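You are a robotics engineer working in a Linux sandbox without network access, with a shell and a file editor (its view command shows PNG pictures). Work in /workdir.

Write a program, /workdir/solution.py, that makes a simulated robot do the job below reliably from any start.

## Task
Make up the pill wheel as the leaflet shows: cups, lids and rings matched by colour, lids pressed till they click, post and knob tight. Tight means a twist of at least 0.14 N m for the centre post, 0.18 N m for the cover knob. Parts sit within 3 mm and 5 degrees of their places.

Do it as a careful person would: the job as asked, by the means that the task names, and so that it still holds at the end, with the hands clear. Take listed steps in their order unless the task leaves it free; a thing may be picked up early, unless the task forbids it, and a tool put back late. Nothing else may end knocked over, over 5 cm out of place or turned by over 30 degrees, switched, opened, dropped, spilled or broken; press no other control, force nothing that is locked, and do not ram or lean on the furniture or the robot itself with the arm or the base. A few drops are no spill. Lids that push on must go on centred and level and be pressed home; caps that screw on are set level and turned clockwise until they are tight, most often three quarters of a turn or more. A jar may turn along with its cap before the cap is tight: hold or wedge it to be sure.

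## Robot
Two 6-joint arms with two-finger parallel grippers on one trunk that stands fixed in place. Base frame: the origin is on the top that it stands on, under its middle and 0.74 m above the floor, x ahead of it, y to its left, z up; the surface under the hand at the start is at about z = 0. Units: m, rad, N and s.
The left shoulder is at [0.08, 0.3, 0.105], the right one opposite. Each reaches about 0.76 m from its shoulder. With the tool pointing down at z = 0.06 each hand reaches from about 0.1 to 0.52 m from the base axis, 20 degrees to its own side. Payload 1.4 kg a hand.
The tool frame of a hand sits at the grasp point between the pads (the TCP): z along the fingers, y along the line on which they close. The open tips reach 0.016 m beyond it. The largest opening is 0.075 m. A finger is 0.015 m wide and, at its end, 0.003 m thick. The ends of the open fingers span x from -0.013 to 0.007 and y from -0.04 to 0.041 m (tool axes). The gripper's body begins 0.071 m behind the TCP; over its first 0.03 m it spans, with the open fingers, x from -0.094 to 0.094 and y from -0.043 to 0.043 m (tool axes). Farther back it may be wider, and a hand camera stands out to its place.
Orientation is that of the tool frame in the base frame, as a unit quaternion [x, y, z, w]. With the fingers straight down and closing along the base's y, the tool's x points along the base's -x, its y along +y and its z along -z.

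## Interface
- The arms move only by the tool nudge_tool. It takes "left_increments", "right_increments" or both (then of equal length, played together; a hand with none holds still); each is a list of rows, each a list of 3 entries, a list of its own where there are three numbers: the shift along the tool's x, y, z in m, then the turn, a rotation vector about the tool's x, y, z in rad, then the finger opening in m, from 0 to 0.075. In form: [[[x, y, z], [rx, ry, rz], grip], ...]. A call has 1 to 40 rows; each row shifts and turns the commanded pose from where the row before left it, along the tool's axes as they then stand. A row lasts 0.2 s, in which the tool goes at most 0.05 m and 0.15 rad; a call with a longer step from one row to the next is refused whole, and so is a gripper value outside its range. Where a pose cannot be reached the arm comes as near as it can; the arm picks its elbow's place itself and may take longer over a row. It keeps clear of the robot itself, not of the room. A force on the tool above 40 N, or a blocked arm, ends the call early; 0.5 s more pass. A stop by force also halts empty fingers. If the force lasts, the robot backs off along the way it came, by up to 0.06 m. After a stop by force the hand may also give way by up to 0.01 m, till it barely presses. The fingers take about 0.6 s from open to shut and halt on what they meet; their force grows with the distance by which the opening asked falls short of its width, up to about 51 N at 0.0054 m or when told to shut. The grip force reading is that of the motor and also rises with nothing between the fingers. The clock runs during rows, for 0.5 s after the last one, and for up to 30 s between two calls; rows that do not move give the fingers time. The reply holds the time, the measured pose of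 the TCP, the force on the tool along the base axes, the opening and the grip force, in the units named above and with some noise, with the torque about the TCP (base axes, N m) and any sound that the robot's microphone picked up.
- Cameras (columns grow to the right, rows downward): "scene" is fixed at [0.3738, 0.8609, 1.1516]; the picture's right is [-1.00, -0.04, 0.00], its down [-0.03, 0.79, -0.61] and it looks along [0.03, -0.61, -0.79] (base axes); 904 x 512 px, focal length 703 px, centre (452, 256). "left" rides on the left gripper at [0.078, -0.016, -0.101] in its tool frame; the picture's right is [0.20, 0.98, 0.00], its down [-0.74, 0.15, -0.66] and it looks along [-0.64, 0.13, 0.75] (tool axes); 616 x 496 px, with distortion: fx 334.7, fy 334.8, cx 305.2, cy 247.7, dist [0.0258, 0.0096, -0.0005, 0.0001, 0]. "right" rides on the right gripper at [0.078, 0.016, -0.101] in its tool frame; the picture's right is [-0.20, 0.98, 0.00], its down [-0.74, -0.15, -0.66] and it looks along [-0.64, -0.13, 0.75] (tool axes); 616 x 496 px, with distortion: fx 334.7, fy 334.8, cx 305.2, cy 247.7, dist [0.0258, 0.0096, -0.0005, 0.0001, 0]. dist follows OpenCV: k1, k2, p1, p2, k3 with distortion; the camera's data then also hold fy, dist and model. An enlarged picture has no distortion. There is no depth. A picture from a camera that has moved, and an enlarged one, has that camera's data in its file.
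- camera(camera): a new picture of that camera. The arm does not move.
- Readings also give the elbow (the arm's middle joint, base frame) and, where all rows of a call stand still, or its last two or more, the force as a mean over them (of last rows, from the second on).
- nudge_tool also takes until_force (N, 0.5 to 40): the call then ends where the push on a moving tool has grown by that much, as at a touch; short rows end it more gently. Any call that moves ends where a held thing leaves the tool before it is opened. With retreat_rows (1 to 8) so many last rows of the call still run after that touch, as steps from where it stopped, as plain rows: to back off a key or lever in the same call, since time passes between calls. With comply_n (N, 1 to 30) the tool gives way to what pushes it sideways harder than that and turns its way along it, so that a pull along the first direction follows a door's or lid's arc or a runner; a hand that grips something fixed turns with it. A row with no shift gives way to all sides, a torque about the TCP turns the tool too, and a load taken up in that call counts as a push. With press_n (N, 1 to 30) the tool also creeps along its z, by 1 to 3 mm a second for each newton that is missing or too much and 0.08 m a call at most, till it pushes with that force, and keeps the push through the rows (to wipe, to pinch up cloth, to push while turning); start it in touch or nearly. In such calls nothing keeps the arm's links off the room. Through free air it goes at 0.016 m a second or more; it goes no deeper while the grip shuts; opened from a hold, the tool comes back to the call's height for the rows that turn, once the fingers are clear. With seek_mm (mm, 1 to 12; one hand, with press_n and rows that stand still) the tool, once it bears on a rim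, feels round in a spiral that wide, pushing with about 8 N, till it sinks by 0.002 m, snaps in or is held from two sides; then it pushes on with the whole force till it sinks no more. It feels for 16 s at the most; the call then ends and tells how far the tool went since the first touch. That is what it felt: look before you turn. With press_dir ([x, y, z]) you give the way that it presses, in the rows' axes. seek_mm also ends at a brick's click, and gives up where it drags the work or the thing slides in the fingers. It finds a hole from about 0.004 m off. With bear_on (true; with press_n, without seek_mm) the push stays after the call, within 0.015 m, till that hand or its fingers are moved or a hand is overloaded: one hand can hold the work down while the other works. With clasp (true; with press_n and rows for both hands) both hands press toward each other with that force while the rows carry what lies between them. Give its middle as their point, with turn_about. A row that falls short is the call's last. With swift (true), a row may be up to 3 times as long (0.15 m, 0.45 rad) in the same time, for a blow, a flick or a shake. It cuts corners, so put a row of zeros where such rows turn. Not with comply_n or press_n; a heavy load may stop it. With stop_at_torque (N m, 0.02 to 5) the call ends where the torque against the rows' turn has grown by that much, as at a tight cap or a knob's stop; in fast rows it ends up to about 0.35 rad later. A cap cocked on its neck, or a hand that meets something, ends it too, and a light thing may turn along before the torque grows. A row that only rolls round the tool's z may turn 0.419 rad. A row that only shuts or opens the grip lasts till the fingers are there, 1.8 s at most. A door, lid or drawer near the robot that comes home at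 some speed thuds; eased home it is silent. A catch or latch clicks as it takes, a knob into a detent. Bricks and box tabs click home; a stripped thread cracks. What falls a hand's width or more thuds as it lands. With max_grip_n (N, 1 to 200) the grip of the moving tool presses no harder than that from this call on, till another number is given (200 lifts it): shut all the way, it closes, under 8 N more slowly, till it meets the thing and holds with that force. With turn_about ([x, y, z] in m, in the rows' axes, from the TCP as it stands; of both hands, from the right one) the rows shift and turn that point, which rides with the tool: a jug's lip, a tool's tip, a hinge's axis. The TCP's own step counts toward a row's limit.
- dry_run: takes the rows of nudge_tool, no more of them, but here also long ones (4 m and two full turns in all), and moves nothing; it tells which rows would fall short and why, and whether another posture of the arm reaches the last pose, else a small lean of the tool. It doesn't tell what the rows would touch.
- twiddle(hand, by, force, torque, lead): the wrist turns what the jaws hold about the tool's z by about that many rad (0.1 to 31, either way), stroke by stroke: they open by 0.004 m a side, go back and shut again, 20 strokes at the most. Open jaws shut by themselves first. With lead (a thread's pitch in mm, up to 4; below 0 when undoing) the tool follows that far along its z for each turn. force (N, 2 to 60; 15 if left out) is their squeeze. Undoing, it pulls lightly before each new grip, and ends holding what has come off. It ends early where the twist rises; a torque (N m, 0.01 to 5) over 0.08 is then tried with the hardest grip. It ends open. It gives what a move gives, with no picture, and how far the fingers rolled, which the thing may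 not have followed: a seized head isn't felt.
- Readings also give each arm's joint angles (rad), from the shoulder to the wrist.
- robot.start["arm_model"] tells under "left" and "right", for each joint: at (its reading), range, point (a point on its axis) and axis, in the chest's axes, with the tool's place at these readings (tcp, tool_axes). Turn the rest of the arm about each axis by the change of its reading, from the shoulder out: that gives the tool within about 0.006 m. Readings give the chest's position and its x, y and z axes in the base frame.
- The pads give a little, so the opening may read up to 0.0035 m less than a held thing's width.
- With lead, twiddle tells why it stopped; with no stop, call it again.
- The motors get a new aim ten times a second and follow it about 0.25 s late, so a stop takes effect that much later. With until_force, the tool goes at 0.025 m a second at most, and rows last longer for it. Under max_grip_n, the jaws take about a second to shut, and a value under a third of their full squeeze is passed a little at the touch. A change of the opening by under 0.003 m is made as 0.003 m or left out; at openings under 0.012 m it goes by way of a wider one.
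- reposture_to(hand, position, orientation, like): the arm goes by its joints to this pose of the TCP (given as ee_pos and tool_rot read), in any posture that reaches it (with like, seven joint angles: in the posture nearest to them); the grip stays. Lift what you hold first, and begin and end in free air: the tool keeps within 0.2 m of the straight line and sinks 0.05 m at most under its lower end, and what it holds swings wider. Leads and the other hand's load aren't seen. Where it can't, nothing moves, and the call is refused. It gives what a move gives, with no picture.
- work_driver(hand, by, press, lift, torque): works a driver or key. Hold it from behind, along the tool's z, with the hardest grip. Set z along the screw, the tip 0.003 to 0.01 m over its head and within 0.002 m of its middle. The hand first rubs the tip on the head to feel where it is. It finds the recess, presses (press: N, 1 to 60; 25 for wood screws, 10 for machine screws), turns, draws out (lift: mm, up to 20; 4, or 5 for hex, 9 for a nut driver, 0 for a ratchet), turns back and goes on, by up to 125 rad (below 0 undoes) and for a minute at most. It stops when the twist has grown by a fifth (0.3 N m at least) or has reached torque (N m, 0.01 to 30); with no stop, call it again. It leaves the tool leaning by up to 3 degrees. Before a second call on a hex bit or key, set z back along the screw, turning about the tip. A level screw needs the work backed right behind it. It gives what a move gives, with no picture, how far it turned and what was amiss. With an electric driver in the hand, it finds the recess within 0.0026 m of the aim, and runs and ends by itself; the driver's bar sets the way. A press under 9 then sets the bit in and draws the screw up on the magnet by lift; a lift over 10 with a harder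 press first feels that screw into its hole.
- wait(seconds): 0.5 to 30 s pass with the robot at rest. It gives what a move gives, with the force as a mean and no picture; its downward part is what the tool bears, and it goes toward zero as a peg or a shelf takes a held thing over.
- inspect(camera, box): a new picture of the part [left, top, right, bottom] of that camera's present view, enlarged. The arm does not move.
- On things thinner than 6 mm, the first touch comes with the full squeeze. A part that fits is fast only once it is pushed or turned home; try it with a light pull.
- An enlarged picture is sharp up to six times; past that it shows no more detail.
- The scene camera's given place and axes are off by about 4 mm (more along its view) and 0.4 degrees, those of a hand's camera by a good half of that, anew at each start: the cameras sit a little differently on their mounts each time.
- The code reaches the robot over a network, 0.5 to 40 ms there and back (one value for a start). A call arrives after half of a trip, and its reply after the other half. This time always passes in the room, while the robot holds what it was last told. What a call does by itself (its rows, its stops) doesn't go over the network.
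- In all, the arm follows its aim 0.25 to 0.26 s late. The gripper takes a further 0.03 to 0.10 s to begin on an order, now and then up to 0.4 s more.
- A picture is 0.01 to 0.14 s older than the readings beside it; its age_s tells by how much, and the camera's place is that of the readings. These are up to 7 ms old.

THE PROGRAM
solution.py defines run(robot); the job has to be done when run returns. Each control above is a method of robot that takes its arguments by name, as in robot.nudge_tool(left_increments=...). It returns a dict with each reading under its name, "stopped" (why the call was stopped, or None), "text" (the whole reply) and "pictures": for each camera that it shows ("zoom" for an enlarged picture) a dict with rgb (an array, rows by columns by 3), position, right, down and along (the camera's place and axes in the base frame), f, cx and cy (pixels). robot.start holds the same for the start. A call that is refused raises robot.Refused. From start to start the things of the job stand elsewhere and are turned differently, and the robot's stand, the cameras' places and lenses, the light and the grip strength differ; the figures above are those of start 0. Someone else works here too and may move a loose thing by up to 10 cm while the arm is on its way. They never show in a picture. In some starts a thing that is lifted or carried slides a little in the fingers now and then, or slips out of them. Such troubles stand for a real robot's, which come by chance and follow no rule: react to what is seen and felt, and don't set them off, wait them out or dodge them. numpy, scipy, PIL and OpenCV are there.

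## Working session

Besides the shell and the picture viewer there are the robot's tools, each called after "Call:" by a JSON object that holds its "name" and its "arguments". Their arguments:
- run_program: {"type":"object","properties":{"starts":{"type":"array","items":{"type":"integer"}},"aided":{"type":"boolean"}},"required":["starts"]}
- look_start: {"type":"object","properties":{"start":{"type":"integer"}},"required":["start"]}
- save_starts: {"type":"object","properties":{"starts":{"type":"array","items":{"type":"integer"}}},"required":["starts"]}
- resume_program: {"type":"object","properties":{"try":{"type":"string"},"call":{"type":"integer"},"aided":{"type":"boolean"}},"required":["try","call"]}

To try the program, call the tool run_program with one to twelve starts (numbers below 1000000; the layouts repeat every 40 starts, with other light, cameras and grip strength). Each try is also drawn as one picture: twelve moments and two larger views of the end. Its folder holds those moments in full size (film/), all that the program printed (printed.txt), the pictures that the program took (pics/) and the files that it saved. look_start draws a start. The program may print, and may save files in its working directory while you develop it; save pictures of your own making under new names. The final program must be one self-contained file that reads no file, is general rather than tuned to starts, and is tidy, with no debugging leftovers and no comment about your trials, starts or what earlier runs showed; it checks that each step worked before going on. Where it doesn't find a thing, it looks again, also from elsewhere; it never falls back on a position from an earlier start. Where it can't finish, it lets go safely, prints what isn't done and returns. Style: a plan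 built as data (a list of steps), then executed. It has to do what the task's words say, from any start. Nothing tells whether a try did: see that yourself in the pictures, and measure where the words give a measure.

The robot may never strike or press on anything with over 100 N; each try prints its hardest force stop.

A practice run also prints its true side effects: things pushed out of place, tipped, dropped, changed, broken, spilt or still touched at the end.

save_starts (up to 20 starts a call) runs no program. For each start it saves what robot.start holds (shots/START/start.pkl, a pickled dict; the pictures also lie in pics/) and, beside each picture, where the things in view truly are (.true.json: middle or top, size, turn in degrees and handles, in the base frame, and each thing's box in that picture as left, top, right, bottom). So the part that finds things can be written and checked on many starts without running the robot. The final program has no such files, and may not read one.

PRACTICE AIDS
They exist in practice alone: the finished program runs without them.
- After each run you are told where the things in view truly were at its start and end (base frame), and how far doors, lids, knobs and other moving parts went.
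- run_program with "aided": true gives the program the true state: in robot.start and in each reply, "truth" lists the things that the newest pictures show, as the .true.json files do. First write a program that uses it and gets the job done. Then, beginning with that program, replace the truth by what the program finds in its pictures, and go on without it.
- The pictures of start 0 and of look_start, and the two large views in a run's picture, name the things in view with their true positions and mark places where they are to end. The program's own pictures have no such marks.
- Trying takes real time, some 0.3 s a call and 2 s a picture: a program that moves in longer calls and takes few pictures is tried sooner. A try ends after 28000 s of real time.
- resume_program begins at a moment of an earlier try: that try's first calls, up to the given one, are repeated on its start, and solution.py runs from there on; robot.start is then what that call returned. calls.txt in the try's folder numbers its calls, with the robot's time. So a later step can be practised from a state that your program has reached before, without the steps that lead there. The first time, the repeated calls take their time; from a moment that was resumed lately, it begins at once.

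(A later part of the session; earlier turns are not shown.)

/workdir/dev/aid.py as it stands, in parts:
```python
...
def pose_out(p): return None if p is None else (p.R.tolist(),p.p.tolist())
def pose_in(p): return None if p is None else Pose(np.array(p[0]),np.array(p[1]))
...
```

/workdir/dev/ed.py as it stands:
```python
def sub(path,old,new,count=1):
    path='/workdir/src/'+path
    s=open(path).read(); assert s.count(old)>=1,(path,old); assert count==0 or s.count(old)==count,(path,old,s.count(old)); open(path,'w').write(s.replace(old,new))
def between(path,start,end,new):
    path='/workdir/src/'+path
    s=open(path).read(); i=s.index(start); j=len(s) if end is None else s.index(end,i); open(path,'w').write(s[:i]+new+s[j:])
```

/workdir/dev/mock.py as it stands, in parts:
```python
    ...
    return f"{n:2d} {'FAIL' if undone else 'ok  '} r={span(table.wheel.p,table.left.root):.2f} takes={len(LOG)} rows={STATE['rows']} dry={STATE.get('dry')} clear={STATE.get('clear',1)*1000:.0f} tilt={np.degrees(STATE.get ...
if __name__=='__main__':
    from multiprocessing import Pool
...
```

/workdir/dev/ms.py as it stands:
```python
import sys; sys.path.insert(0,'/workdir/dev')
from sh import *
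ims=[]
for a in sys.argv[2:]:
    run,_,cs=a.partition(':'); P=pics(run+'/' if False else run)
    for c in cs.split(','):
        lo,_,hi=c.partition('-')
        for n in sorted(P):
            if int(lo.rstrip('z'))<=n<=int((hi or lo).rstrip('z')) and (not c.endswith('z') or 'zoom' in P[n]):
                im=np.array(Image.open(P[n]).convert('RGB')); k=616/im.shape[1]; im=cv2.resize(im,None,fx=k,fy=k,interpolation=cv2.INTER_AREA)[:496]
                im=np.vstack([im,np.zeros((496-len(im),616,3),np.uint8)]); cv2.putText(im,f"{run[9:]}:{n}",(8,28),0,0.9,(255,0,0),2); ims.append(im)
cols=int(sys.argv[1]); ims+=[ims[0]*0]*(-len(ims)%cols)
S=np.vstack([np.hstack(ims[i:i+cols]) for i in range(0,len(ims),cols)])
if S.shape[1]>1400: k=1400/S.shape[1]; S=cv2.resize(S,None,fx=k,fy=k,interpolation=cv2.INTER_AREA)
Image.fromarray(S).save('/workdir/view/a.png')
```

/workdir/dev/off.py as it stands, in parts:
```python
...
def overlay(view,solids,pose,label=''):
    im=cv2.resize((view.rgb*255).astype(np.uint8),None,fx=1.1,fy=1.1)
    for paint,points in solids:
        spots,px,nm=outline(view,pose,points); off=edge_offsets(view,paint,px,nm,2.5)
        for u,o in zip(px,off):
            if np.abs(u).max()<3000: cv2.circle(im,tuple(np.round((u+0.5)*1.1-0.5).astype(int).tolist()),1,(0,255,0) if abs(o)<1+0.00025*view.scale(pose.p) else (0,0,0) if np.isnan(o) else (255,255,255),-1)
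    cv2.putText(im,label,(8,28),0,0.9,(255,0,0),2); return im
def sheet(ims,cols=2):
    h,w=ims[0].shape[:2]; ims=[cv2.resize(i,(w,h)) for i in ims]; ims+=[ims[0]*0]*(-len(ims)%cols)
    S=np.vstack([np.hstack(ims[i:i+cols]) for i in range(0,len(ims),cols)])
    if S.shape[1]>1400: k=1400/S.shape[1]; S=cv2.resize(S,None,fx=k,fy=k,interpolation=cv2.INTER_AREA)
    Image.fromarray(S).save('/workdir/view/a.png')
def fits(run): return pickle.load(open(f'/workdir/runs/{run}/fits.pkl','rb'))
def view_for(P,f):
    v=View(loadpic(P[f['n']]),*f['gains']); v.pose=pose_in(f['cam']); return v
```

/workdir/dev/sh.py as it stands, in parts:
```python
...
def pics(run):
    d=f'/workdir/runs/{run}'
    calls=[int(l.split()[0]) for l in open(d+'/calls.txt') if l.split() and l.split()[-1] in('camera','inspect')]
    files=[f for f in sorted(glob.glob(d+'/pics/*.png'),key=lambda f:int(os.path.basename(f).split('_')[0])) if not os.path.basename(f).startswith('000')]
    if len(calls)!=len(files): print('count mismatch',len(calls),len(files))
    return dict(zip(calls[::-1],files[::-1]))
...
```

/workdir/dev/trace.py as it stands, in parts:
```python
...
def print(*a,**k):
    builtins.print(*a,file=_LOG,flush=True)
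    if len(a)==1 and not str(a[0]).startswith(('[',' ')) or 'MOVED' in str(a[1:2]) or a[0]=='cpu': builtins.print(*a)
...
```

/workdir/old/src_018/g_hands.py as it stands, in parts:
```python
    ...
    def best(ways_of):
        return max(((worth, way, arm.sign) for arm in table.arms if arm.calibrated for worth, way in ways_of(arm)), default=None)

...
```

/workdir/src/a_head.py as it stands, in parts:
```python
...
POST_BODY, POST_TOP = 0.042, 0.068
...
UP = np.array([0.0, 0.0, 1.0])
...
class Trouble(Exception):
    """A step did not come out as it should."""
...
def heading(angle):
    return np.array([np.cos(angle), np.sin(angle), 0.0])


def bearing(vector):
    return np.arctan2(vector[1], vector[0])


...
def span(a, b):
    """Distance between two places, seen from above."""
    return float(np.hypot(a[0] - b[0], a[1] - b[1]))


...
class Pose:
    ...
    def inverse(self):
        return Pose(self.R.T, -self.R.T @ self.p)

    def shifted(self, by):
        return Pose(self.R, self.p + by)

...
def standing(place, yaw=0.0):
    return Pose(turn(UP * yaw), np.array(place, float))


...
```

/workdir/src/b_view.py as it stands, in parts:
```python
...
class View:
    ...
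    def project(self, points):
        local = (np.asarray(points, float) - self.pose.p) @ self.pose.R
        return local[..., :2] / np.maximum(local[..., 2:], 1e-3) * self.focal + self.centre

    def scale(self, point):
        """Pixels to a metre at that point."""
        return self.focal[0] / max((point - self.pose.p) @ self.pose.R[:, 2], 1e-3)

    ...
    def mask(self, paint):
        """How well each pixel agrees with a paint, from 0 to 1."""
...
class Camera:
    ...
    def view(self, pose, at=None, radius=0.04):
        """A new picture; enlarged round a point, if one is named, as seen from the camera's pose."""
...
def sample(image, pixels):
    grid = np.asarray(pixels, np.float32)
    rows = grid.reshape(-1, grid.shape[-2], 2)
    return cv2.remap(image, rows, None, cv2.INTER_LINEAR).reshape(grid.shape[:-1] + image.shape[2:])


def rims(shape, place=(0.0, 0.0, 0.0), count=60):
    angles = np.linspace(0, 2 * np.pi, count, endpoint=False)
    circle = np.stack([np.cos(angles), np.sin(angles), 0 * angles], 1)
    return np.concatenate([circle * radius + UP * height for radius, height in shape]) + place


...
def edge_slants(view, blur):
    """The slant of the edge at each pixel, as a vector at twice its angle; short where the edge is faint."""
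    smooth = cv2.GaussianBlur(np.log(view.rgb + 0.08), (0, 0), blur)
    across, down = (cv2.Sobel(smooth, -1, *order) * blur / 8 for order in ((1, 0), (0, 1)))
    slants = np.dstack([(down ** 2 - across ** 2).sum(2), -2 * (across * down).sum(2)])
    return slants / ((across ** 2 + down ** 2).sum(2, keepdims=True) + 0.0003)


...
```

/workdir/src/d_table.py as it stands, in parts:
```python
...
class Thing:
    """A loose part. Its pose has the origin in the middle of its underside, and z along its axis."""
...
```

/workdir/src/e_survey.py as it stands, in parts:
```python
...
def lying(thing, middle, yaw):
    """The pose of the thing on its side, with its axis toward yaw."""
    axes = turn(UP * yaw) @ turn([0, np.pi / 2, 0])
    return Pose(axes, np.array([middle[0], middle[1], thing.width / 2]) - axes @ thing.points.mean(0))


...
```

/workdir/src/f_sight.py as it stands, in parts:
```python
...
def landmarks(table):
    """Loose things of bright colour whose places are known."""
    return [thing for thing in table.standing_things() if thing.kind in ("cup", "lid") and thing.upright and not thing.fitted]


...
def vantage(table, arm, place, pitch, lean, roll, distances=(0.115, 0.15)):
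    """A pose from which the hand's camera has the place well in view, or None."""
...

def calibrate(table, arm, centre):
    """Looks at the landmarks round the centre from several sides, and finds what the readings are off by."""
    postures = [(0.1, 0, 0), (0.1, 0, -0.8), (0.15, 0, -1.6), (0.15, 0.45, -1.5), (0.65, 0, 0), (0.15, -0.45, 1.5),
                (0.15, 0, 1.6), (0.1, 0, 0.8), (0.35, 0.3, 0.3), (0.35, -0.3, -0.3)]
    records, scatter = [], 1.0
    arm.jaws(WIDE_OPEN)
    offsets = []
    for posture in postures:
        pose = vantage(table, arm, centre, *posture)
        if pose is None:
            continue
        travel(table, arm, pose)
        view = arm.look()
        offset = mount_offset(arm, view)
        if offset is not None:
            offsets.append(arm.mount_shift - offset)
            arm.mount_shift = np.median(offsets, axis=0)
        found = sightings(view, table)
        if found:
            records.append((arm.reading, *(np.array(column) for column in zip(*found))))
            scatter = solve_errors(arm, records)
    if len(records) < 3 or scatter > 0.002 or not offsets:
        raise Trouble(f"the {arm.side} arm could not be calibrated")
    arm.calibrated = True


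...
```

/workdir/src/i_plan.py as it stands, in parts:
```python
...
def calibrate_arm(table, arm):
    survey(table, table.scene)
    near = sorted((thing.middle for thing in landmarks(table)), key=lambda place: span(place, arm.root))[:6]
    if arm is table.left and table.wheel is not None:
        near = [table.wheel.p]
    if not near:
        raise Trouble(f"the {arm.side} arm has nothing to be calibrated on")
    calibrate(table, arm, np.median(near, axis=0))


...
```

Call:
{"name": "run_program", "arguments": {"starts": [3003,3007,3030,3036,3039], "aided": true}}

```text
start 3003: the program ran to its end; ended at 135 s after 129 calls; force stops 0; side effects: none; picture: runs/041_start3003/film.png
truly, at the start (base frame, m): pill wheel base middle [0.292, 0.056, 0.013], turned -139.0 degrees; red pill cup middle [0.436, 0.129, 0.014], turned -83.0 degrees; orange pill cup middle [0.308, 0.28, 0.014], turned 64.0 degrees; yellow pill cup middle [0.57, 0.329, 0.014], turned -124.0 degrees; green pill cup middle [0.408, 0.303, 0.014], turned 63.0 degrees; blue pill cup middle [0.367, 0.2, 0.014], turned -16.0 degrees; purple pill cup middle [0.491, 0.232, 0.014], turned -29.0 degrees; pink pill cup middle [0.499, 0.305, 0.014], turned 51.0 degrees; clear cover middle [0.64, 0.148, 0.029], turned -161.0 degrees; red cup lid middle [-0.042, -0.098, 0.006], turned 83.0 degrees; orange cup lid middle [0.192, -0.171, 0.006], turned -180.0 degrees; yellow cup lid middle [0.064, -0.086, 0.006], turned 157.0 degrees; green cup lid middle [0.0, -0.178, 0.006], turned -153.0 degrees; blue cup lid middle [-0.036, -0.266, 0.006], turned 112.0 degrees; purple cup lid middle [0.139, -0.202, 0.006], turned 136.0 degrees; pink cup lid middle [0.119, -0.034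, 0.006], turned 143.0 degrees
truly, at the end (base frame, m): pill wheel base middle [0.292, 0.056, 0.013], turned -139.0 degrees; red pill cup middle [0.436, 0.129, 0.014], turned -83.0 degrees; orange pill cup middle [0.308, 0.28, 0.014], turned 64.0 degrees; yellow pill cup middle [0.57, 0.329, 0.014], turned -124.0 degrees; green pill cup middle [0.408, 0.303, 0.014], turned 63.0 degrees; blue pill cup middle [0.367, 0.2, 0.014], turned -16.0 degrees; purple pill cup middle [0.491, 0.232, 0.014], turned -29.0 degrees; pink pill cup middle [0.499, 0.305, 0.014], turned 51.0 degrees; clear cover middle [0.64, 0.148, 0.029], turned -161.0 degrees; red cup lid middle [-0.042, -0.098, 0.006], turned 83.0 degrees; orange cup lid middle [0.192, -0.171, 0.006], turned -180.0 degrees; yellow cup lid middle [0.064, -0.086, 0.006], turned 157.0 degrees; green cup lid middle [0.0, -0.178, 0.006], turned -153.0 degrees; blue cup lid middle [-0.036, -0.266, 0.006], turned 112.0 degrees; purple cup lid middle [0.139, -0.202, 0.006], turned 136.0 degrees; pink cup lid middle [0.119, -0.034, 0.006], turned 143.0 degrees
calibrate the right arm: the right arm could not be calibrated
calibrate the right arm: the right arm could not be calibrated
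calibrate the right arm: the right arm could not be calibrated
calibrate the right arm: the right arm could not be calibrated
calibrate the right arm: the right arm could not be calibrated
Not done: calibrate the right arm, find the parts
cpu 43 calls 129 time 135.4

start 3007: the program ran to its end; ended at 1641 s after 1299 calls; force stops 0; side effects: none; picture: runs/041_start3007/film.png
truly, at the start (base frame, m): pill wheel base middle [0.41, 0.154, 0.013], turned -140.0 degrees; red pill cup middle [0.621, 0.115, 0.014], turned -140.0 degrees; orange pill cup middle [0.59, 0.211, 0.014], turned -31.0 degrees; yellow pill cup middle [0.699, 0.331, 0.014], turned 1.0 degrees; green pill cup middle [0.648, 0.371, 0.014], turned -101.0 degrees; blue pill cup middle [0.348, 0.39, 0.014], turned 97.0 degrees; purple pill cup middle [0.499, 0.282, 0.014], turned -74.0 degrees; pink pill cup middle [0.572, 0.405, 0.014], turned 101.0 degrees; clear cover middle [0.759, 0.179, 0.029], turned 31.0 degrees; red cup lid middle [0.17, -0.055, 0.006], turned -166.0 degrees; orange cup lid middle [0.261, -0.079, 0.006], turned -105.0 degrees; yellow cup lid middle [0.323, 0.021, 0.006], turned -173.0 degrees; green cup lid middle [0.27, -0.17, 0.006], turned -162.0 degrees; blue cup lid middle [0.162, -0.152, 0.006], turned 12.0 degrees; purple cup lid middle [0.243, 0.06, 0.006], turned -127.0 degrees; pink cup lid middle [0.348, -0.104, 0.006], turned 99.0 degrees
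truly, at the end (base frame, m): pill wheel base middle [0.416, 0.159, 0.013], turned -151.0 degrees; red pill cup middle [0.388, 0.21, 0.028], turned -130.0 degrees; orange pill cup middle [0.438, 0.212, 0.028], turned -84.0 degrees; yellow pill cup middle [0.472, 0.175, 0.028], turned -23.0 degrees; green pill cup middle [0.464, 0.126, 0.028], turned -134.0 degrees; blue pill cup middle [0.419, 0.101, 0.028], turned 43.0 degrees; purple pill cup middle [0.373, 0.12, 0.028], turned -106.0 degrees; pink pill cup middle [0.359, 0.169, 0.028], turned 97.0 degrees; clear cover middle [0.416, 0.158, 0.045], turned 21.0 degrees; red cup lid middle [0.388, 0.21, 0.042], turned -141.0 degrees; orange cup lid middle [0.438, 0.212, 0.042], turned -60.0 degrees; yellow cup lid middle [0.472, 0.175, 0.042], turned -146.0 degrees; green cup lid middle [0.464, 0.126, 0.042], turned -175.0 degrees; blue cup lid middle [0.419, 0.101, 0.042], turned -1.0 degrees; purple cup lid middle [0.373, 0.12, 0.042], turned -111.0 degrees; pink cup lid middle [0.359, 0.169, 0.042], turned 26.0 degrees
put the orange cup in its ring: the hand does not get down to the orange cup
The pill wheel is made up.
cpu 113 calls 1299 time 1641.5

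start 3030: the program ran to its end; ended at 1419 s after 1212 calls; force stops 0; side effects: none; picture: runs/041_start3030/film.png
truly, at the start (base frame, m): pill wheel base middle [0.303, 0.326, 0.013], turned -90.0 degrees; red pill cup middle [0.273, 0.512, 0.014], turned 15.0 degrees; orange pill cup middle [0.099, 0.531, 0.014], turned 122.0 degrees; yellow pill cup middle [0.325, 0.691, 0.014], turned -71.0 degrees; green pill cup middle [0.14, 0.662, 0.014], turned -141.0 degrees; blue pill cup middle [0.143, 0.361, 0.014], turned 162.0 degrees; purple pill cup middle [0.363, 0.518, 0.014], turned -104.0 degrees; pink pill cup middle [0.192, 0.522, 0.014], turned -35.0 degrees; clear cover middle [0.563, 0.522, 0.029], turned 149.0 degrees; red cup lid middle [0.212, -0.045, 0.006], turned 56.0 degrees; orange cup lid middle [0.441, 0.102, 0.006], turned 162.0 degrees; yellow cup lid middle [0.259, 0.169, 0.006], turned -124.0 degrees; purple cup lid middle [0.08, 0.113, 0.006], turned -116.0 degrees; pink cup lid middle [0.36, 0.102, 0.006], turned -71.0 degrees; centre post middle [0.456, 0.204, 0.013], turned 126.0 degrees; cover knob middle [0.448, 0.034, 0.009], turned -34.0 degrees
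truly, at the end (base frame, m): pill wheel base middle [0.305, 0.325, 0.013], turned -84.0 degrees; red pill cup middle [0.248, 0.319, 0.028], turned 28.0 degrees; orange pill cup middle [0.265, 0.367, 0.028], turned 66.0 degrees; yellow pill cup middle [0.313, 0.382, 0.028], turned 4.0 degrees; green pill cup middle [0.355, 0.355, 0.028], turned 146.0 degrees; blue pill cup middle [0.36, 0.305, 0.028], turned 55.0 degrees; purple pill cup middle [0.324, 0.27, 0.028], turned -129.0 degrees; pink pill cup middle [0.274, 0.276, 0.028], turned -102.0 degrees; clear cover middle [0.305, 0.324, 0.045], turned -177.0 degrees; red cup lid middle [0.248, 0.319, 0.042], turned 140.0 degrees; orange cup lid middle [0.265, 0.367, 0.042], turned -155.0 degrees; yellow cup lid middle [0.313, 0.382, 0.042], turned -71.0 degrees; green cup lid middle [0.355, 0.355, 0.042], turned 42.0 degrees; blue cup lid middle [0.36, 0.305, 0.042], turned 130.0 degrees; purple cup lid middle [0.324, 0.27, 0.042], turned -62.0 degrees; pink cup lid middle [0.274, 0.276, 0.042], turned -37.0 degrees
calibrate the right arm: the right arm could not be calibrated
[ 130   97.8s]    MOVED dolly peg [0.174, -0.931, 0.008] [0.174, -0.991, 0.008] -94.0 -89.0 90
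[ 131  109.5s]    MOVED dolly peg [0.174, -0.991, 0.008] [0.174, -0.931, 0.008] -89.0 -94.0 90
[ 445  517.4s]    MOVED red pill cup [0.273, 0.512, 0.014] [0.287, 0.568, 0.014] 15.0 14.0 0
put the green cup in its ring: the green cup does not go into its place
put the green cup in its ring: the green cup has slid in the fingers
The pill wheel is made up.
cpu 112 calls 1212 time 1419.2

start 3036: the program ran to its end; ended at 319 s after 371 calls; force stops 0; side effects: none; picture: runs/041_start3036/film.png
truly, at the start (base frame, m): pill wheel base middle [0.376, 0.212, 0.013], turned -130.0 degrees; red pill cup middle [0.52, 0.319, 0.014], turned 165.0 degrees; orange pill cup middle [0.452, 0.469, 0.014], turned -71.0 degrees; yellow pill cup middle [0.675, 0.456, 0.014], turned 110.0 degrees; green pill cup middle [0.646, 0.532, 0.014], turned -22.0 degrees; blue pill cup middle [0.261, 0.409, 0.014], turned 81.0 degrees; purple pill cup middle [0.622, 0.346, 0.014], turned -73.0 degrees; pink pill cup middle [0.435, 0.393, 0.014], turned 44.0 degrees; clear cover middle [0.703, 0.214, 0.029], turned -25.0 degrees; red cup lid middle [0.123, 0.04, 0.006], turned 45.0 degrees; orange cup lid middle [0.199, 0.01, 0.006], turned 101.0 degrees; yellow cup lid middle [0.151, 0.212, 0.006], turned 173.0 degrees; green cup lid middle [0.248, -0.086, 0.006], turned 79.0 degrees; blue cup lid middle [0.117, -0.11, 0.006], turned 177.0 degrees; purple cup lid middle [0.214, 0.102, 0.006], turned -166.0 degrees; pink cup lid middle [0.292, 0.061, 0.006], turned -138.0 degrees
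truly, at the end (base frame, m): pill wheel base middle [0.376, 0.212, 0.013], turned -130.0 degrees; red pill cup middle [0.52, 0.319, 0.014], turned 165.0 degrees; orange pill cup middle [0.452, 0.469, 0.014], turned -71.0 degrees; yellow pill cup middle [0.675, 0.456, 0.014], turned 110.0 degrees; green pill cup middle [0.646, 0.532, 0.014], turned -22.0 degrees; blue pill cup middle [0.261, 0.409, 0.014], turned 81.0 degrees; purple pill cup middle [0.622, 0.346, 0.014], turned -73.0 degrees; pink pill cup middle [0.435, 0.393, 0.014], turned 44.0 degrees; clear cover middle [0.703, 0.214, 0.029], turned -25.0 degrees; red cup lid middle [0.123, 0.04, 0.006], turned 45.0 degrees; orange cup lid middle [0.199, 0.01, 0.006], turned 101.0 degrees; yellow cup lid middle [0.151, 0.212, 0.006], turned 173.0 degrees; green cup lid middle [0.248, -0.086, 0.006], turned 79.0 degrees; blue cup lid middle [0.117, -0.11, 0.006], turned 177.0 degrees; purple cup lid middle [0.214, 0.102, 0.006], turned -166.0 degrees; pink cup lid middle [0.292, 0.061, 0.006], turned -138.0 degrees
set the post on: the post is not where it was
set the post on: the post is not where it was
set the post on: the post is not where it was
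set the post on: the post is not where it was
set the post on: the post is not where it was
Not done: set the post on, screw the post tight, put the blue cup in its ring, put the pink cup in its ring, put the orange cup in its ring, put the red cup in its ring, put the purple cup in its ring, put the green cup in its ring, put the yellow cup in its ring, set the yellow lid on, press the yellow lid home, set the purple lid on, press the purple lid home, set the red lid on, press the red lid home, set the orange lid on, press the orange lid home, set the pink lid on, press the pink lid home, set the blue lid on, press the blue lid home, set the green lid on, press the green lid home, put the cover on, set the knob on, screw the knob tight
cpu 84 calls 371 time 318.6

start 3039: the program ran to its end; ended at 1450 s after 1348 calls; force stops 0; side effects: none; picture: runs/041_start3039/film.png
truly, at the start (base frame, m): pill wheel base middle [0.336, 0.09, 0.013], turned -135.0 degrees; red pill cup middle [0.531, 0.057, 0.014], turned -46.0 degrees; orange pill cup middle [0.489, 0.178, 0.014], turned -32.0 degrees; yellow pill cup middle [0.692, 0.209, 0.014], turned 25.0 degrees; green pill cup middle [0.587, 0.344, 0.014], turned -35.0 degrees; blue pill cup middle [0.282, 0.247, 0.014], turned 103.0 degrees; purple pill cup middle [0.465, 0.247, 0.014], turned 169.0 degrees; pink pill cup middle [0.411, 0.369, 0.014], turned -86.0 degrees; clear cover middle [0.751, 0.045, 0.029], turned -43.0 degrees; red cup lid middle [0.072, -0.099, 0.006], turned 124.0 degrees; orange cup lid middle [0.218, -0.197, 0.006], turned -73.0 degrees; green cup lid middle [0.147, -0.238, 0.006], turned -91.0 degrees; blue cup lid middle [0.016, -0.152, 0.006],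 turned 151.0 degrees; pink cup lid middle [0.258, -0.09, 0.006], turned 111.0 degrees; centre post middle [0.395, -0.106, 0.013], turned -26.0 degrees; cover knob middle [0.244, -0.257, 0.009], turned 65.0 degrees
truly, at the end (base frame, m): pill wheel base middle [0.339, 0.088, 0.013], turned -140.0 degrees; red pill cup middle [0.302, 0.132, 0.028], turned -6.0 degrees; orange pill cup middle [0.351, 0.144, 0.028], turned -93.0 degrees; yellow pill cup middle [0.391, 0.114, 0.028], turned 25.0 degrees; green pill cup middle [0.392, 0.063, 0.028], turned -66.0 degrees; blue pill cup middle [0.354, 0.031, 0.028], turned 72.0 degrees; purple pill cup middle [0.304, 0.042, 0.028], turned 139.0 degrees; pink pill cup middle [0.281, 0.086, 0.028], turned -107.0 degrees; clear cover middle [0.752, 0.046, 0.029], turned -43.0 degrees; red cup lid middle [0.302, 0.132, 0.042], turned -166.0 degrees; orange cup lid middle [0.351, 0.144, 0.042], turned 16.0 degrees; yellow cup lid middle [0.391, 0.114, 0.042], turned 27.0 degrees; green cup lid middle [0.392, 0.063, 0.042], turned -1.0 degrees; blue cup lid middle [0.354, 0.031, 0.042], turned 101.0 degrees; purple cup lid middle [0.304, 0.042, 0.042], turned -174.0 degrees; pink cup lid middle [0.281, 0.086, 0.042], turned 120.0 degrees
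put the pink cup in its ring: the pink cup does not go into its place
put the pink cup in its ring: the pink cup does not go into its place
set the yellow lid on: the yellow lid does not go into its place
set the yellow lid on: the yellow lid does not go into its place
put the cover on: the fingers missed the cover
put the cover on: the cover has to be taken another way
put the cover on: no hand can take the cover
put the cover on: no hand can take the cover
put the cover on: no hand can take the cover
Not done: put the cover on, set the knob on, screw the knob tight
cpu 110 calls 1348 time 1450.2
```

```bash
cd /workdir && python - <<'E'
import sys; sys.path.insert(0,'dev')
from ed import *
sub('f_sight.py','''def calibrate(table, arm, centre):
    """Looks at the landmarks round the centre from several sides, and finds what the readings are off by."""''','''def calibrate(table, arm, centres):
    """Looks at the landmarks round one of the centres from several sides, and finds what the readings are off by."""''')
sub('f_sight.py','''        pose = vantage(table, arm, centre, *posture)
''','''        pose = next(filter(None, (vantage(table, arm, centre, *posture) for centre in centres)), None)
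''')
sub('i_plan.py','''    near = sorted((thing.middle for thing in landmarks(table)), key=lambda place: span(place, arm.root))[:6]
    if arm is table.left and table.wheel is not None:
        near = [table.wheel.p]
    if not near:
        raise Trouble(f"the {arm.side} arm has nothing to be calibrated on")
    calibrate(table, arm, np.median(near, axis=0))
''','''    places = sorted((thing.middle for thing in landmarks(table)), key=lambda place: span(place, arm.root))
    if not places:
        raise Trouble(f"the {arm.side} arm has nothing to be calibrated on")
    middle = np.median(places, axis=0) if table.wheel is None else table.wheel.p
    calibrate(table, arm, [middle] if arm is table.left else np.linspace(np.median(places[:6], axis=0), middle, 4))
''')
E
grep -v "^       " runs/041_start3036/trace.txt | grep -v scatter | cut -c1-200 | head -50; grep "post:" runs/041_start3036/trace.txt | head -3; cat dev/ov.py
```

```text
[   0    0.0s] look_round None
[  32   16.4s]   -> wheel (array([371.76, 222.63,   0.38]), 139) ([0.376, 0.212, 0.013], -220.0) leaflet (array([407.6 , -56.25,   0.  ]), 138)
[  33   16.4s] calibrate left [0.37 0.22 0.  ]
[  74   55.3s]   -> [-12.45 -10.69  -8.09  59.79  -9.84  -8.74   8.87  16.41  -5.34  11.77   2.36   5.53   8.53  -5.5   -9.92  -0.24] [ 3.38 -1.28 -3.83]
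[  75   55.3s] calibrate right [0.2  0.04 0.01]
[ 111   95.9s]   -> [-19.44  18.77 -24.29 -13.35  -1.41  -8.31 -19.79   9.63  -0.8   -3.61   2.55  12.55  13.86  -0.97  -5.56  -0.8 ] [ 2.87  1.49 -2.35]
[ 111   95.9s] find_all None
[ 111   95.9s]  search [0.35 0.15 0.  ]
[ 112   95.9s]   -> missing []
[ 112   95.9s] place post
[ 113   95.9s]  examine_post
[ 120  118.0s]    -> post: [335.53  51.55  12.6 ] truth None -65.25602155363624 None
[ 121  118.0s]  take left post (-1.1389 0.0000 0.0000)
[ 124  120.3s]     -> pin post shift [-0.07 -1.1   0.16] share 0.73 hollow 0.71
[ 130  125.9s]     -> lower gap 10 res 0.34 [[-2,-1,-2],[1,0,0],[0,0,-1],[0,0,1],[1,-1,3],[0,1,0]]
[ 133  129.4s]    -> post: [335.46  50.46  12.76] truth None open 0.025 seen [ 0.64 -0.04 -2.6 ]
[ 133  129.4s]  set_down left P[-21.    0.   12.6]t90
[ 141  141.1s]  examine_post
[ 145  145.1s]    -> post: [380.91  54.53  12.6 ] truth None -159.5215646387017 None
[ 146  145.1s]  take left post (0.3574 0.7800 0.0000)
[ 149  148.9s]     -> pin post shift [-2.34 -1.9   1.1 ] share 0.59 hollow 0.52
[ 155  154.5s]     -> lower gap 10 res 0.60 [[2,1,1],[2,-1,2],[0,1,1],[-2,0,0],[1,-1,1],[0,-1,0]]
[ 158  158.0s]    -> post: [378.57  52.63  13.7 ] truth None open 0.025 seen False
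[ 158  158.0s]  set_down left P[0. 0. 0.]t0
[ 167  172.7s]  examine_post
set the post on: the post is not where it was
[ 171  176.8s] recover
[ 172  178.3s]  find_all None
[ 172  178.3s]   search [0.42 0.06 0.  ]
[ 177  178.3s]    -> missing []
[ 177  178.3s] place post
[ 178  178.3s]  examine_post
set the post on: the post is not where it was
[ 186  184.8s] recover
[ 186  184.8s]  find_all None
[ 186  184.8s]   search [0.42 0.07 0.01]
[ 240  220.4s]    -> missing []
[ 240  220.4s] place post
[ 241  220.4s]  examine_post
set the post on: the post is not where it was
[ 245  225.6s] recover
[ 245  225.6s]  find_all None
[ 245  225.6s]   search [ 0.42  0.06 -0.  ]
[ 250  225.6s]    -> missing []
[ 250  225.6s] place post
[ 251  225.6s]  examine_post
set the post on: the post is not where it was
[ 259  232.1s] recover
[ 259  232.1s]  find_all None
[ 259  232.1s]   search [ 0.42  0.06 -0.  ]
       post: [337.6   51.38  12.6 ] truth None
[ 120  118.0s]    -> post: [335.53  51.55  12.6 ] truth None -65.25602155363624 None
[ 133  129.4s]    -> post: [335.46  50.46  12.76] truth None open 0.025 seen [ 0.64 -0.04 -2.6 ]
exec(open('/workdir/dev/off.py').read())
ims=[]
for a in sys.argv[2:]:
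    run,_,ns=a.partition(':'); P=pics(run); F=fits(run)
    for n in map(int,ns.split(',')):
        f=[f for f in F if f['n']==n]
        if f: f=max(f,key=lambda f:f['share']); ims.append(overlay(view_for(P,f),f['solids'],pose_in(f['pose']),'%s:%d %.2f'%(run[9:],n,f['share'])))
        else: ims.append(overlay(View(loadpic(P[n])),[],None,'%s:%d'%(run[9:],n)))
sheet(ims,int(sys.argv[1]))
```

```bash
cd /workdir && sed -n '165,186p;241,260p' runs/041_start3036/calls.txt | awk '{printf "%s:%s ",$1,substr($4,1,3)}'; cat dev/off.py; python dev/ms.py 4 041_start3036:168-186
```

```text
165:nud 166:nud 167:nud 168:dry 169:dry 170:nud 171:ins 172:nud 173:cam 174:ins 175:ins 176:ins 177:ins 178:cam 179:dry 180:dry 181:nud 182:ins 183:dry 184:dry 185:nud 186:ins 241:cam 242:dry 243:dry 244:nud 245:ins 246:cam 247:ins 248:ins 249:ins 250:ins 251:cam 252:dry 253:dry 254:nud 255:ins 256:dry 257:dry 258:nud 259:ins 260:cam """Offline helpers: load a run's checkpoint and pictures."""
import sys,glob,json,pickle,os
sys.path.insert(0,'/workdir/dev')
from sh import pics
from PIL import Image
exec(''.join(open(f).read() for f in sorted(glob.glob('/workdir/src/*.py'))+['/workdir/dev/aid.py']))
def loadpic(f):
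    d=json.load(open(f.replace('.png','.json'))); d['rgb']=np.array(Image.open(f).convert('RGB')); return d
class Fake:
    Refused=RuntimeError
    def dry_run(s,**k): return {'text':''}
    def __init__(s,n): s.start=pickle.load(open(f'/workdir/shots/{n%40}/start.pkl','rb'))
def table_of(run,ck):
    st=eval(open(f'/workdir/runs/{run}/ck_{ck}.txt').read())
    table=Table(Fake(int(run.split('start')[1]))); table.wheel=pose_in(st['wheel']); table.leaflet=pose_in(st['leaflet'])
    for t,(p,f) in zip(table.things,st['things']): t.pose=pose_in(p); t.fitted=f
    table.ground=st['ground']
    for a,d in zip(table.arms,st['arms']):
        a.errors=np.array(d['errors']); a.calibrated=d['cal']; a.gap=d['gap']; a.load=None if d['load'] is None else table.things[d['load']]; a.hold=pose_in(d['hold']); a.mount=pose_in(d['mount']); a.mount_shift=np.array(d['shift'])
    return table
def view_of(arm,f):
    v=View(loadpic(f),arm.camera.gains); arm.reading=v.pose@arm.mount.inverse(); v.pose=arm.pose@arm.lens(arm.errors); return v
def overlay(view,solids,pose,label=''):
    im=cv2.resize((view.rgb*255).astype(np.uint8),None,fx=1.1,fy=1.1)
    for paint,points in solids:
        spots,px,nm=outline(view,pose,points); off=edge_offsets(view,paint,px,nm,2.5)
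        for u,o in zip(px,off):
            if np.abs(u).max()<3000: cv2.circle(im,tuple(np.round((u+0.5)*1.1-0.5).astype(int).tolist()),1,(0,255,0) if abs(o)<1+0.00025*view.scale(pose.p) else (0,0,0) if np.isnan(o) else (255,255,255),-1)
    cv2.putText(im,label,(8,28),0,0.9,(255,0,0),2); return im
def sheet(ims,cols=2):
    h,w=ims[0].shape[:2]; ims=[cv2.resize(i,(w,h)) for i in ims]; ims+=[ims[0]*0]*(-len(ims)%cols)
    S=np.vstack([np.hstack(ims[i:i+cols]) for i in range(0,len(ims),cols)])
    if S.shape[1]>1400: k=1400/S.shape[1]; S=cv2.resize(S,None,fx=k,fy=k,interpolation=cv2.INTER_AREA)
    Image.fromarray(S).save('/workdir/view/a.png')
def fits(run): return pickle.load(open(f'/workdir/runs/{run}/fits.pkl','rb'))
def view_for(P,f):
    v=View(loadpic(P[f['n']]),*f['gains']); v.pose=pose_in(f['cam']); return v
```

View /workdir/view/a.png

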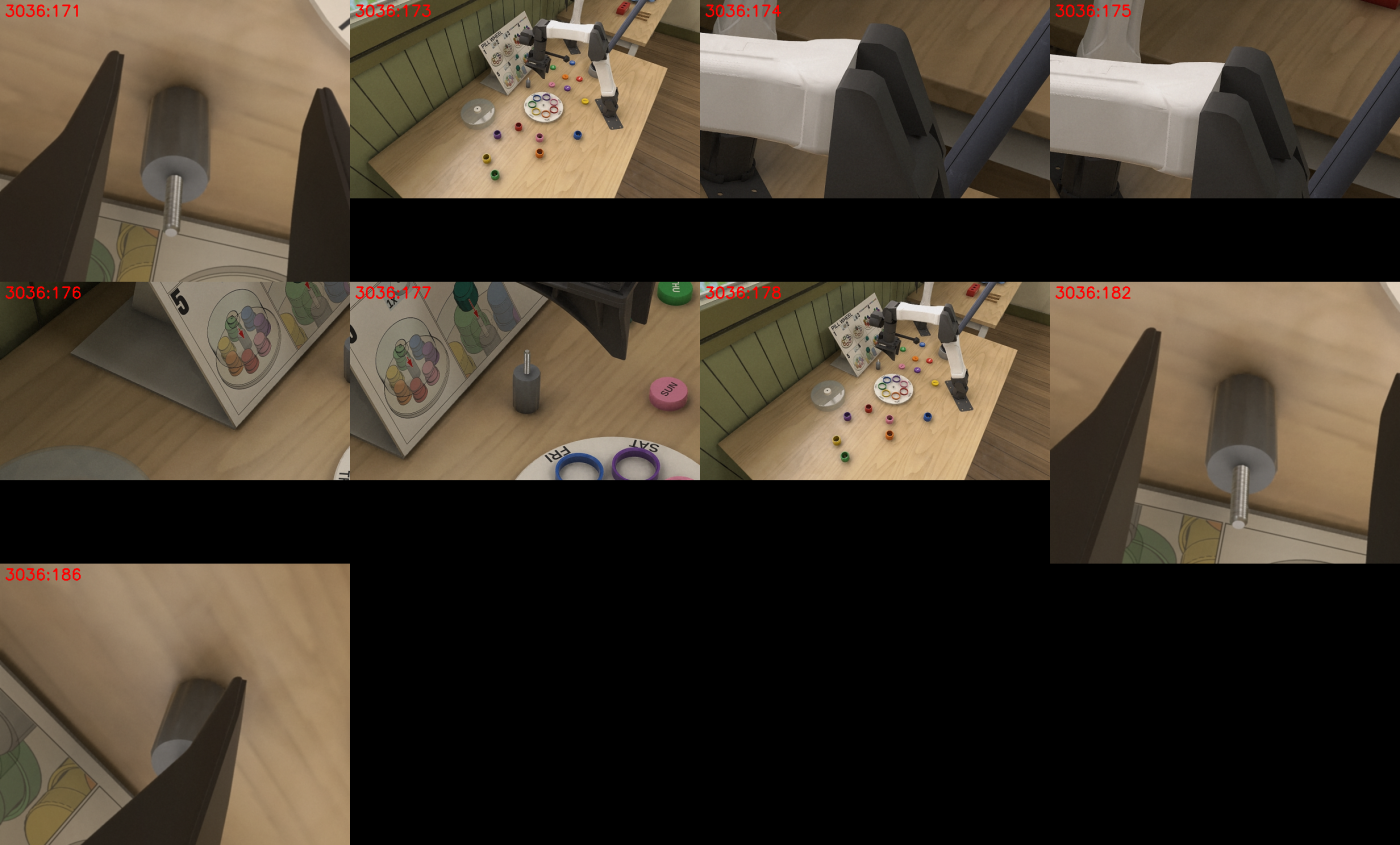

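```bash
cd /workdir && cat > dev/p1.py <<'E'
exec(open('/workdir/dev/off.py').read())
run='041_start3036'; P=pics(run); F=fits(run); post=Thing('post','grey'); ims=[]
for n in (171,182):
    fs=[f for f in F if f['n']==n]; v=view_for(P,fs[0])
    print(n,[round(f['share'],2) for f in fs],v.wood_val,v.wood_sat)
    ims.append(overlay(v,fs[0]['solids'],pose_in(fs[0]['pose']),str(n)))
    ims.append(np.dstack([v.mask('grey')*255,v.mask('dark')*255,v.mask('grey')*0]).astype(np.uint8))
sheet(ims,2)
E
python dev/p1.py
```

```text
171 [0.08, 0.17, 0.14, 0.18, 0.16, 0.11, 0.13, 0.19, 0.09] 0.6047316193580627 0.38102275133132935
182 [0.45, 0.17, 0.19, 0.11, 0.16, 0.19, 0.12, 0.19, 0.14] 0.6282352805137634 0.37724044919013977
```

View /workdir/view/a.png

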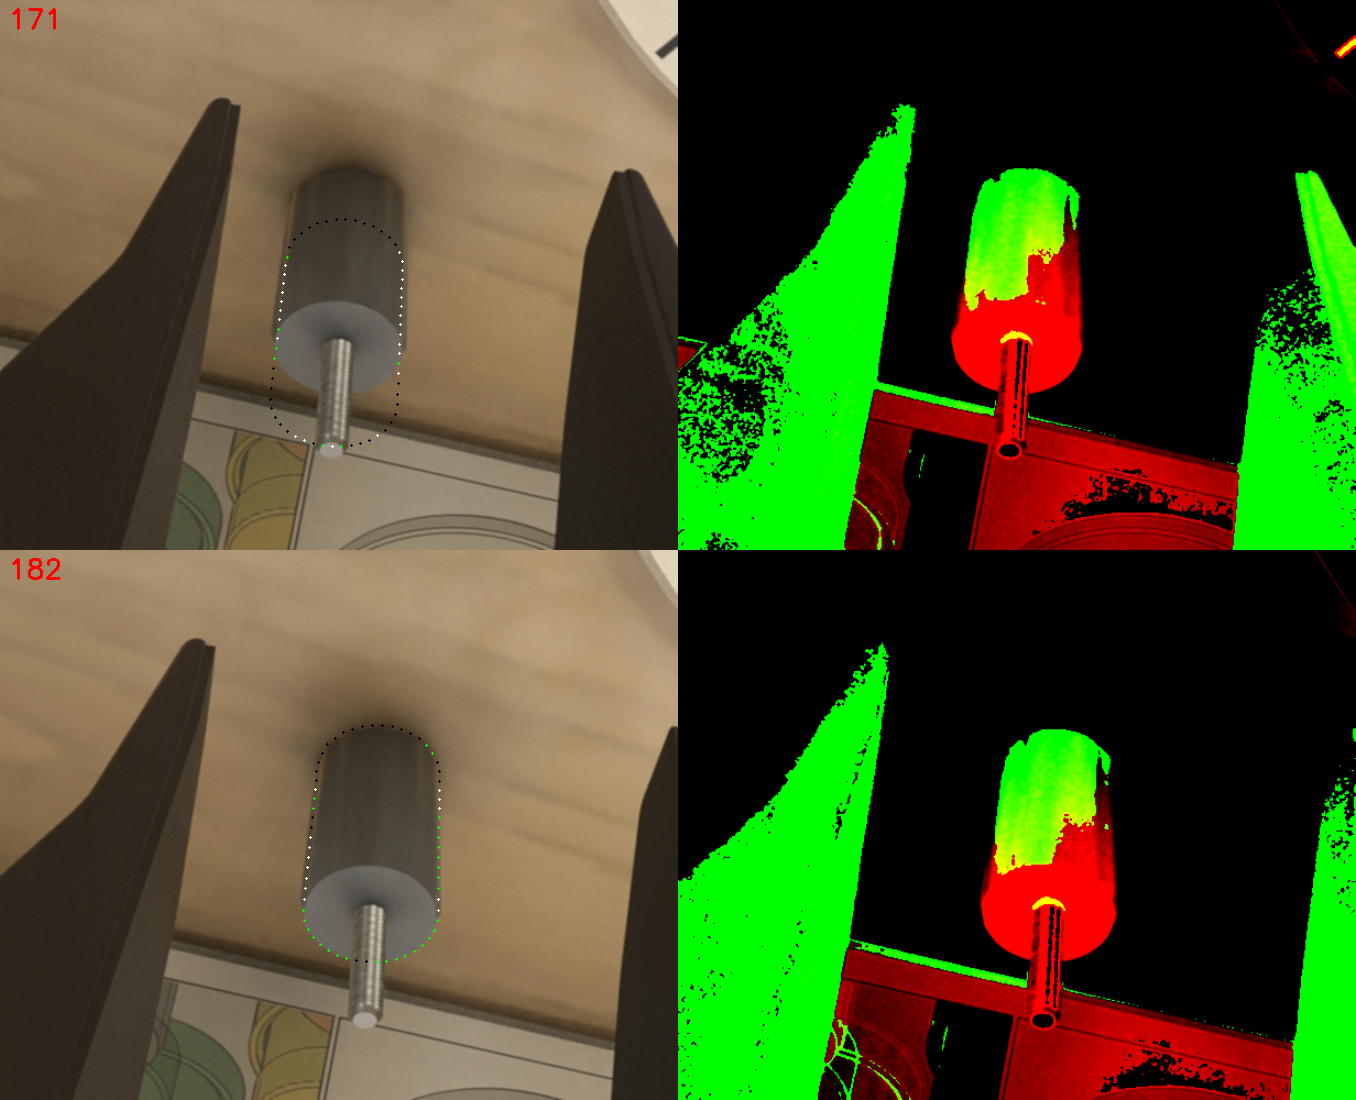

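```bash
cd /workdir && cat > dev/p2.py <<'E'
exec(open('/workdir/dev/off.py').read())
import time,collections
EDGED={"post":((0.0125,0.0,POST_BODY),(0.003,POST_BODY,POST_TOP))}
def visible_edges(view,pose,cylinders):
    eye=pose.inverse()@view.pose.p; near=heading(bearing(eye)); points,ways=[],[]
    for radius,bottom,top in cylinders:
        for height,faced in ((bottom,eye[2]<bottom),(top,eye[2]>top)):
            circle=rims(((radius,height),),count=int(radius/0.0006)+6)
            circle=circle[faced|(circle@near>0)]
            points+=[circle]; ways+=[np.cross(UP,circle)]
        sides=[side*radius*np.cross(UP,near)+UP*h for side in(-1,1) for h in np.arange(top-0.001,bottom,-0.0025)]
        if sides: points+=[np.array(sides)]; ways+=[[0.01*UP]*len(sides)]
    return pose@np.vstack(points),np.vstack(ways)@pose.R.T
def slants_of(view,blur):
    k=('sl',round(blur,1))
    if k not in view.masks: view.masks[k]=edge_slants(view,k[1])
    return view.masks[k]
def match_edges(view,thing,guess,slack,sway=0.0):
    pose=guess; middle=thing.points.mean(0)
    for reach,step,swing in ((slack,0.001,sway),(0.0012,0.0003,sway/3),(0.0004,0.0001,sway/9)):
        pivot=pose@middle; ray=pivot-view.pose.p
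        aside,along=np.arange(-reach,reach+step/2,step),np.linspace(-1,1,NA)*min(5*reach,slack)
        shifts=np.array(list(itertools.product(aside,aside,along)))@[*view.pose.R.T[:2],ray/np.linalg.norm(ray)]
        slants=slants_of(view,max(1.2,0.45*step*view.scale(guess@middle))); opts=[]
        for yaw in {-swing,0.0,swing}:
            turned=standing(pivot,yaw)@pose.shifted(-pivot)
            points,ways=visible_edges(view,turned,EDGED[thing.kind])
            slant=2*bearing((view.project(points+0.01*ways)-view.project(points)).T)
            scores=(sample(slants,view.project(points+shifts[:,None]))*np.c_[np.cos(slant),np.sin(slant)]).sum(2).mean(1)
            opts.append((float(scores.max()),turned.shifted(shifts[np.argmax(scores)])))
        score,pose=max(opts,key=lambda o:o[0])
    return pose,score
NA=3
post=Thing('post','grey')
def job(a):
    run,n,fs=a; P=pics(run); v=view_for(P,fs[0]); t0=time.time()
    g=pose_in(fs[0]['guess']); b=max(fs,key=lambda f:f['share']); old=pose_in(b['pose'])
    place=(old@post.points.mean(0))*[1,1,0]+[0.005,-0.004,0] if b['share']>0.5 else g.p*[1,1,0]
    R=[match_edges(v,post,standing(place),0.018)]+[match_edges(v,post,lying(post,place,y),0.018,0.13) for y in np.radians(np.arange(0,360,22.5))]
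    R.sort(key=lambda r:-r[1]); best,s=R[0]; rival=max(sc for p,sc in R if p.R[:,2]@best.R[:,2]<0.5)
    d=(v.pose.R.T@(best@post.points.mean(0)-old@post.points.mean(0)))*1000
    return dict(run=run,n=n,who=fs[0]['who'][-1],old=b['share'],s=s,rival=rival,tilt=np.degrees(best.tilt),d=d,ang=np.degrees(np.arccos(min(1,abs(best.R[:,2]@old.R[:,2])))),pose=pose_out(best),f=fs[0],t=time.time()-t0)
if __name__=='__main__':
    jobs=[]
    for d in sorted(glob.glob('runs/039_*')+glob.glob('runs/041_*')+glob.glob('runs/035_*')):
        run=d[5:]; G=collections.defaultdict(list)
        for f in fits(run):
            if f['solids'][0][0]=='grey' and 'readings' in f['who']: G[f['n']].append(f)
        jobs+=[(run,n,fs) for n,fs in G.items()]
    print(len(jobs))
    from multiprocessing import Pool
    with Pool(2) as p: out=p.map(job,jobs)
    pickle.dump(out,open('dev/p2.pkl','wb'))
E
time OMP_NUM_THREADS=1 timeout 560 python dev/p2.py
```

```text
302
real	5m27.657s
user	10m10.401s
sys	0m32.945s
```

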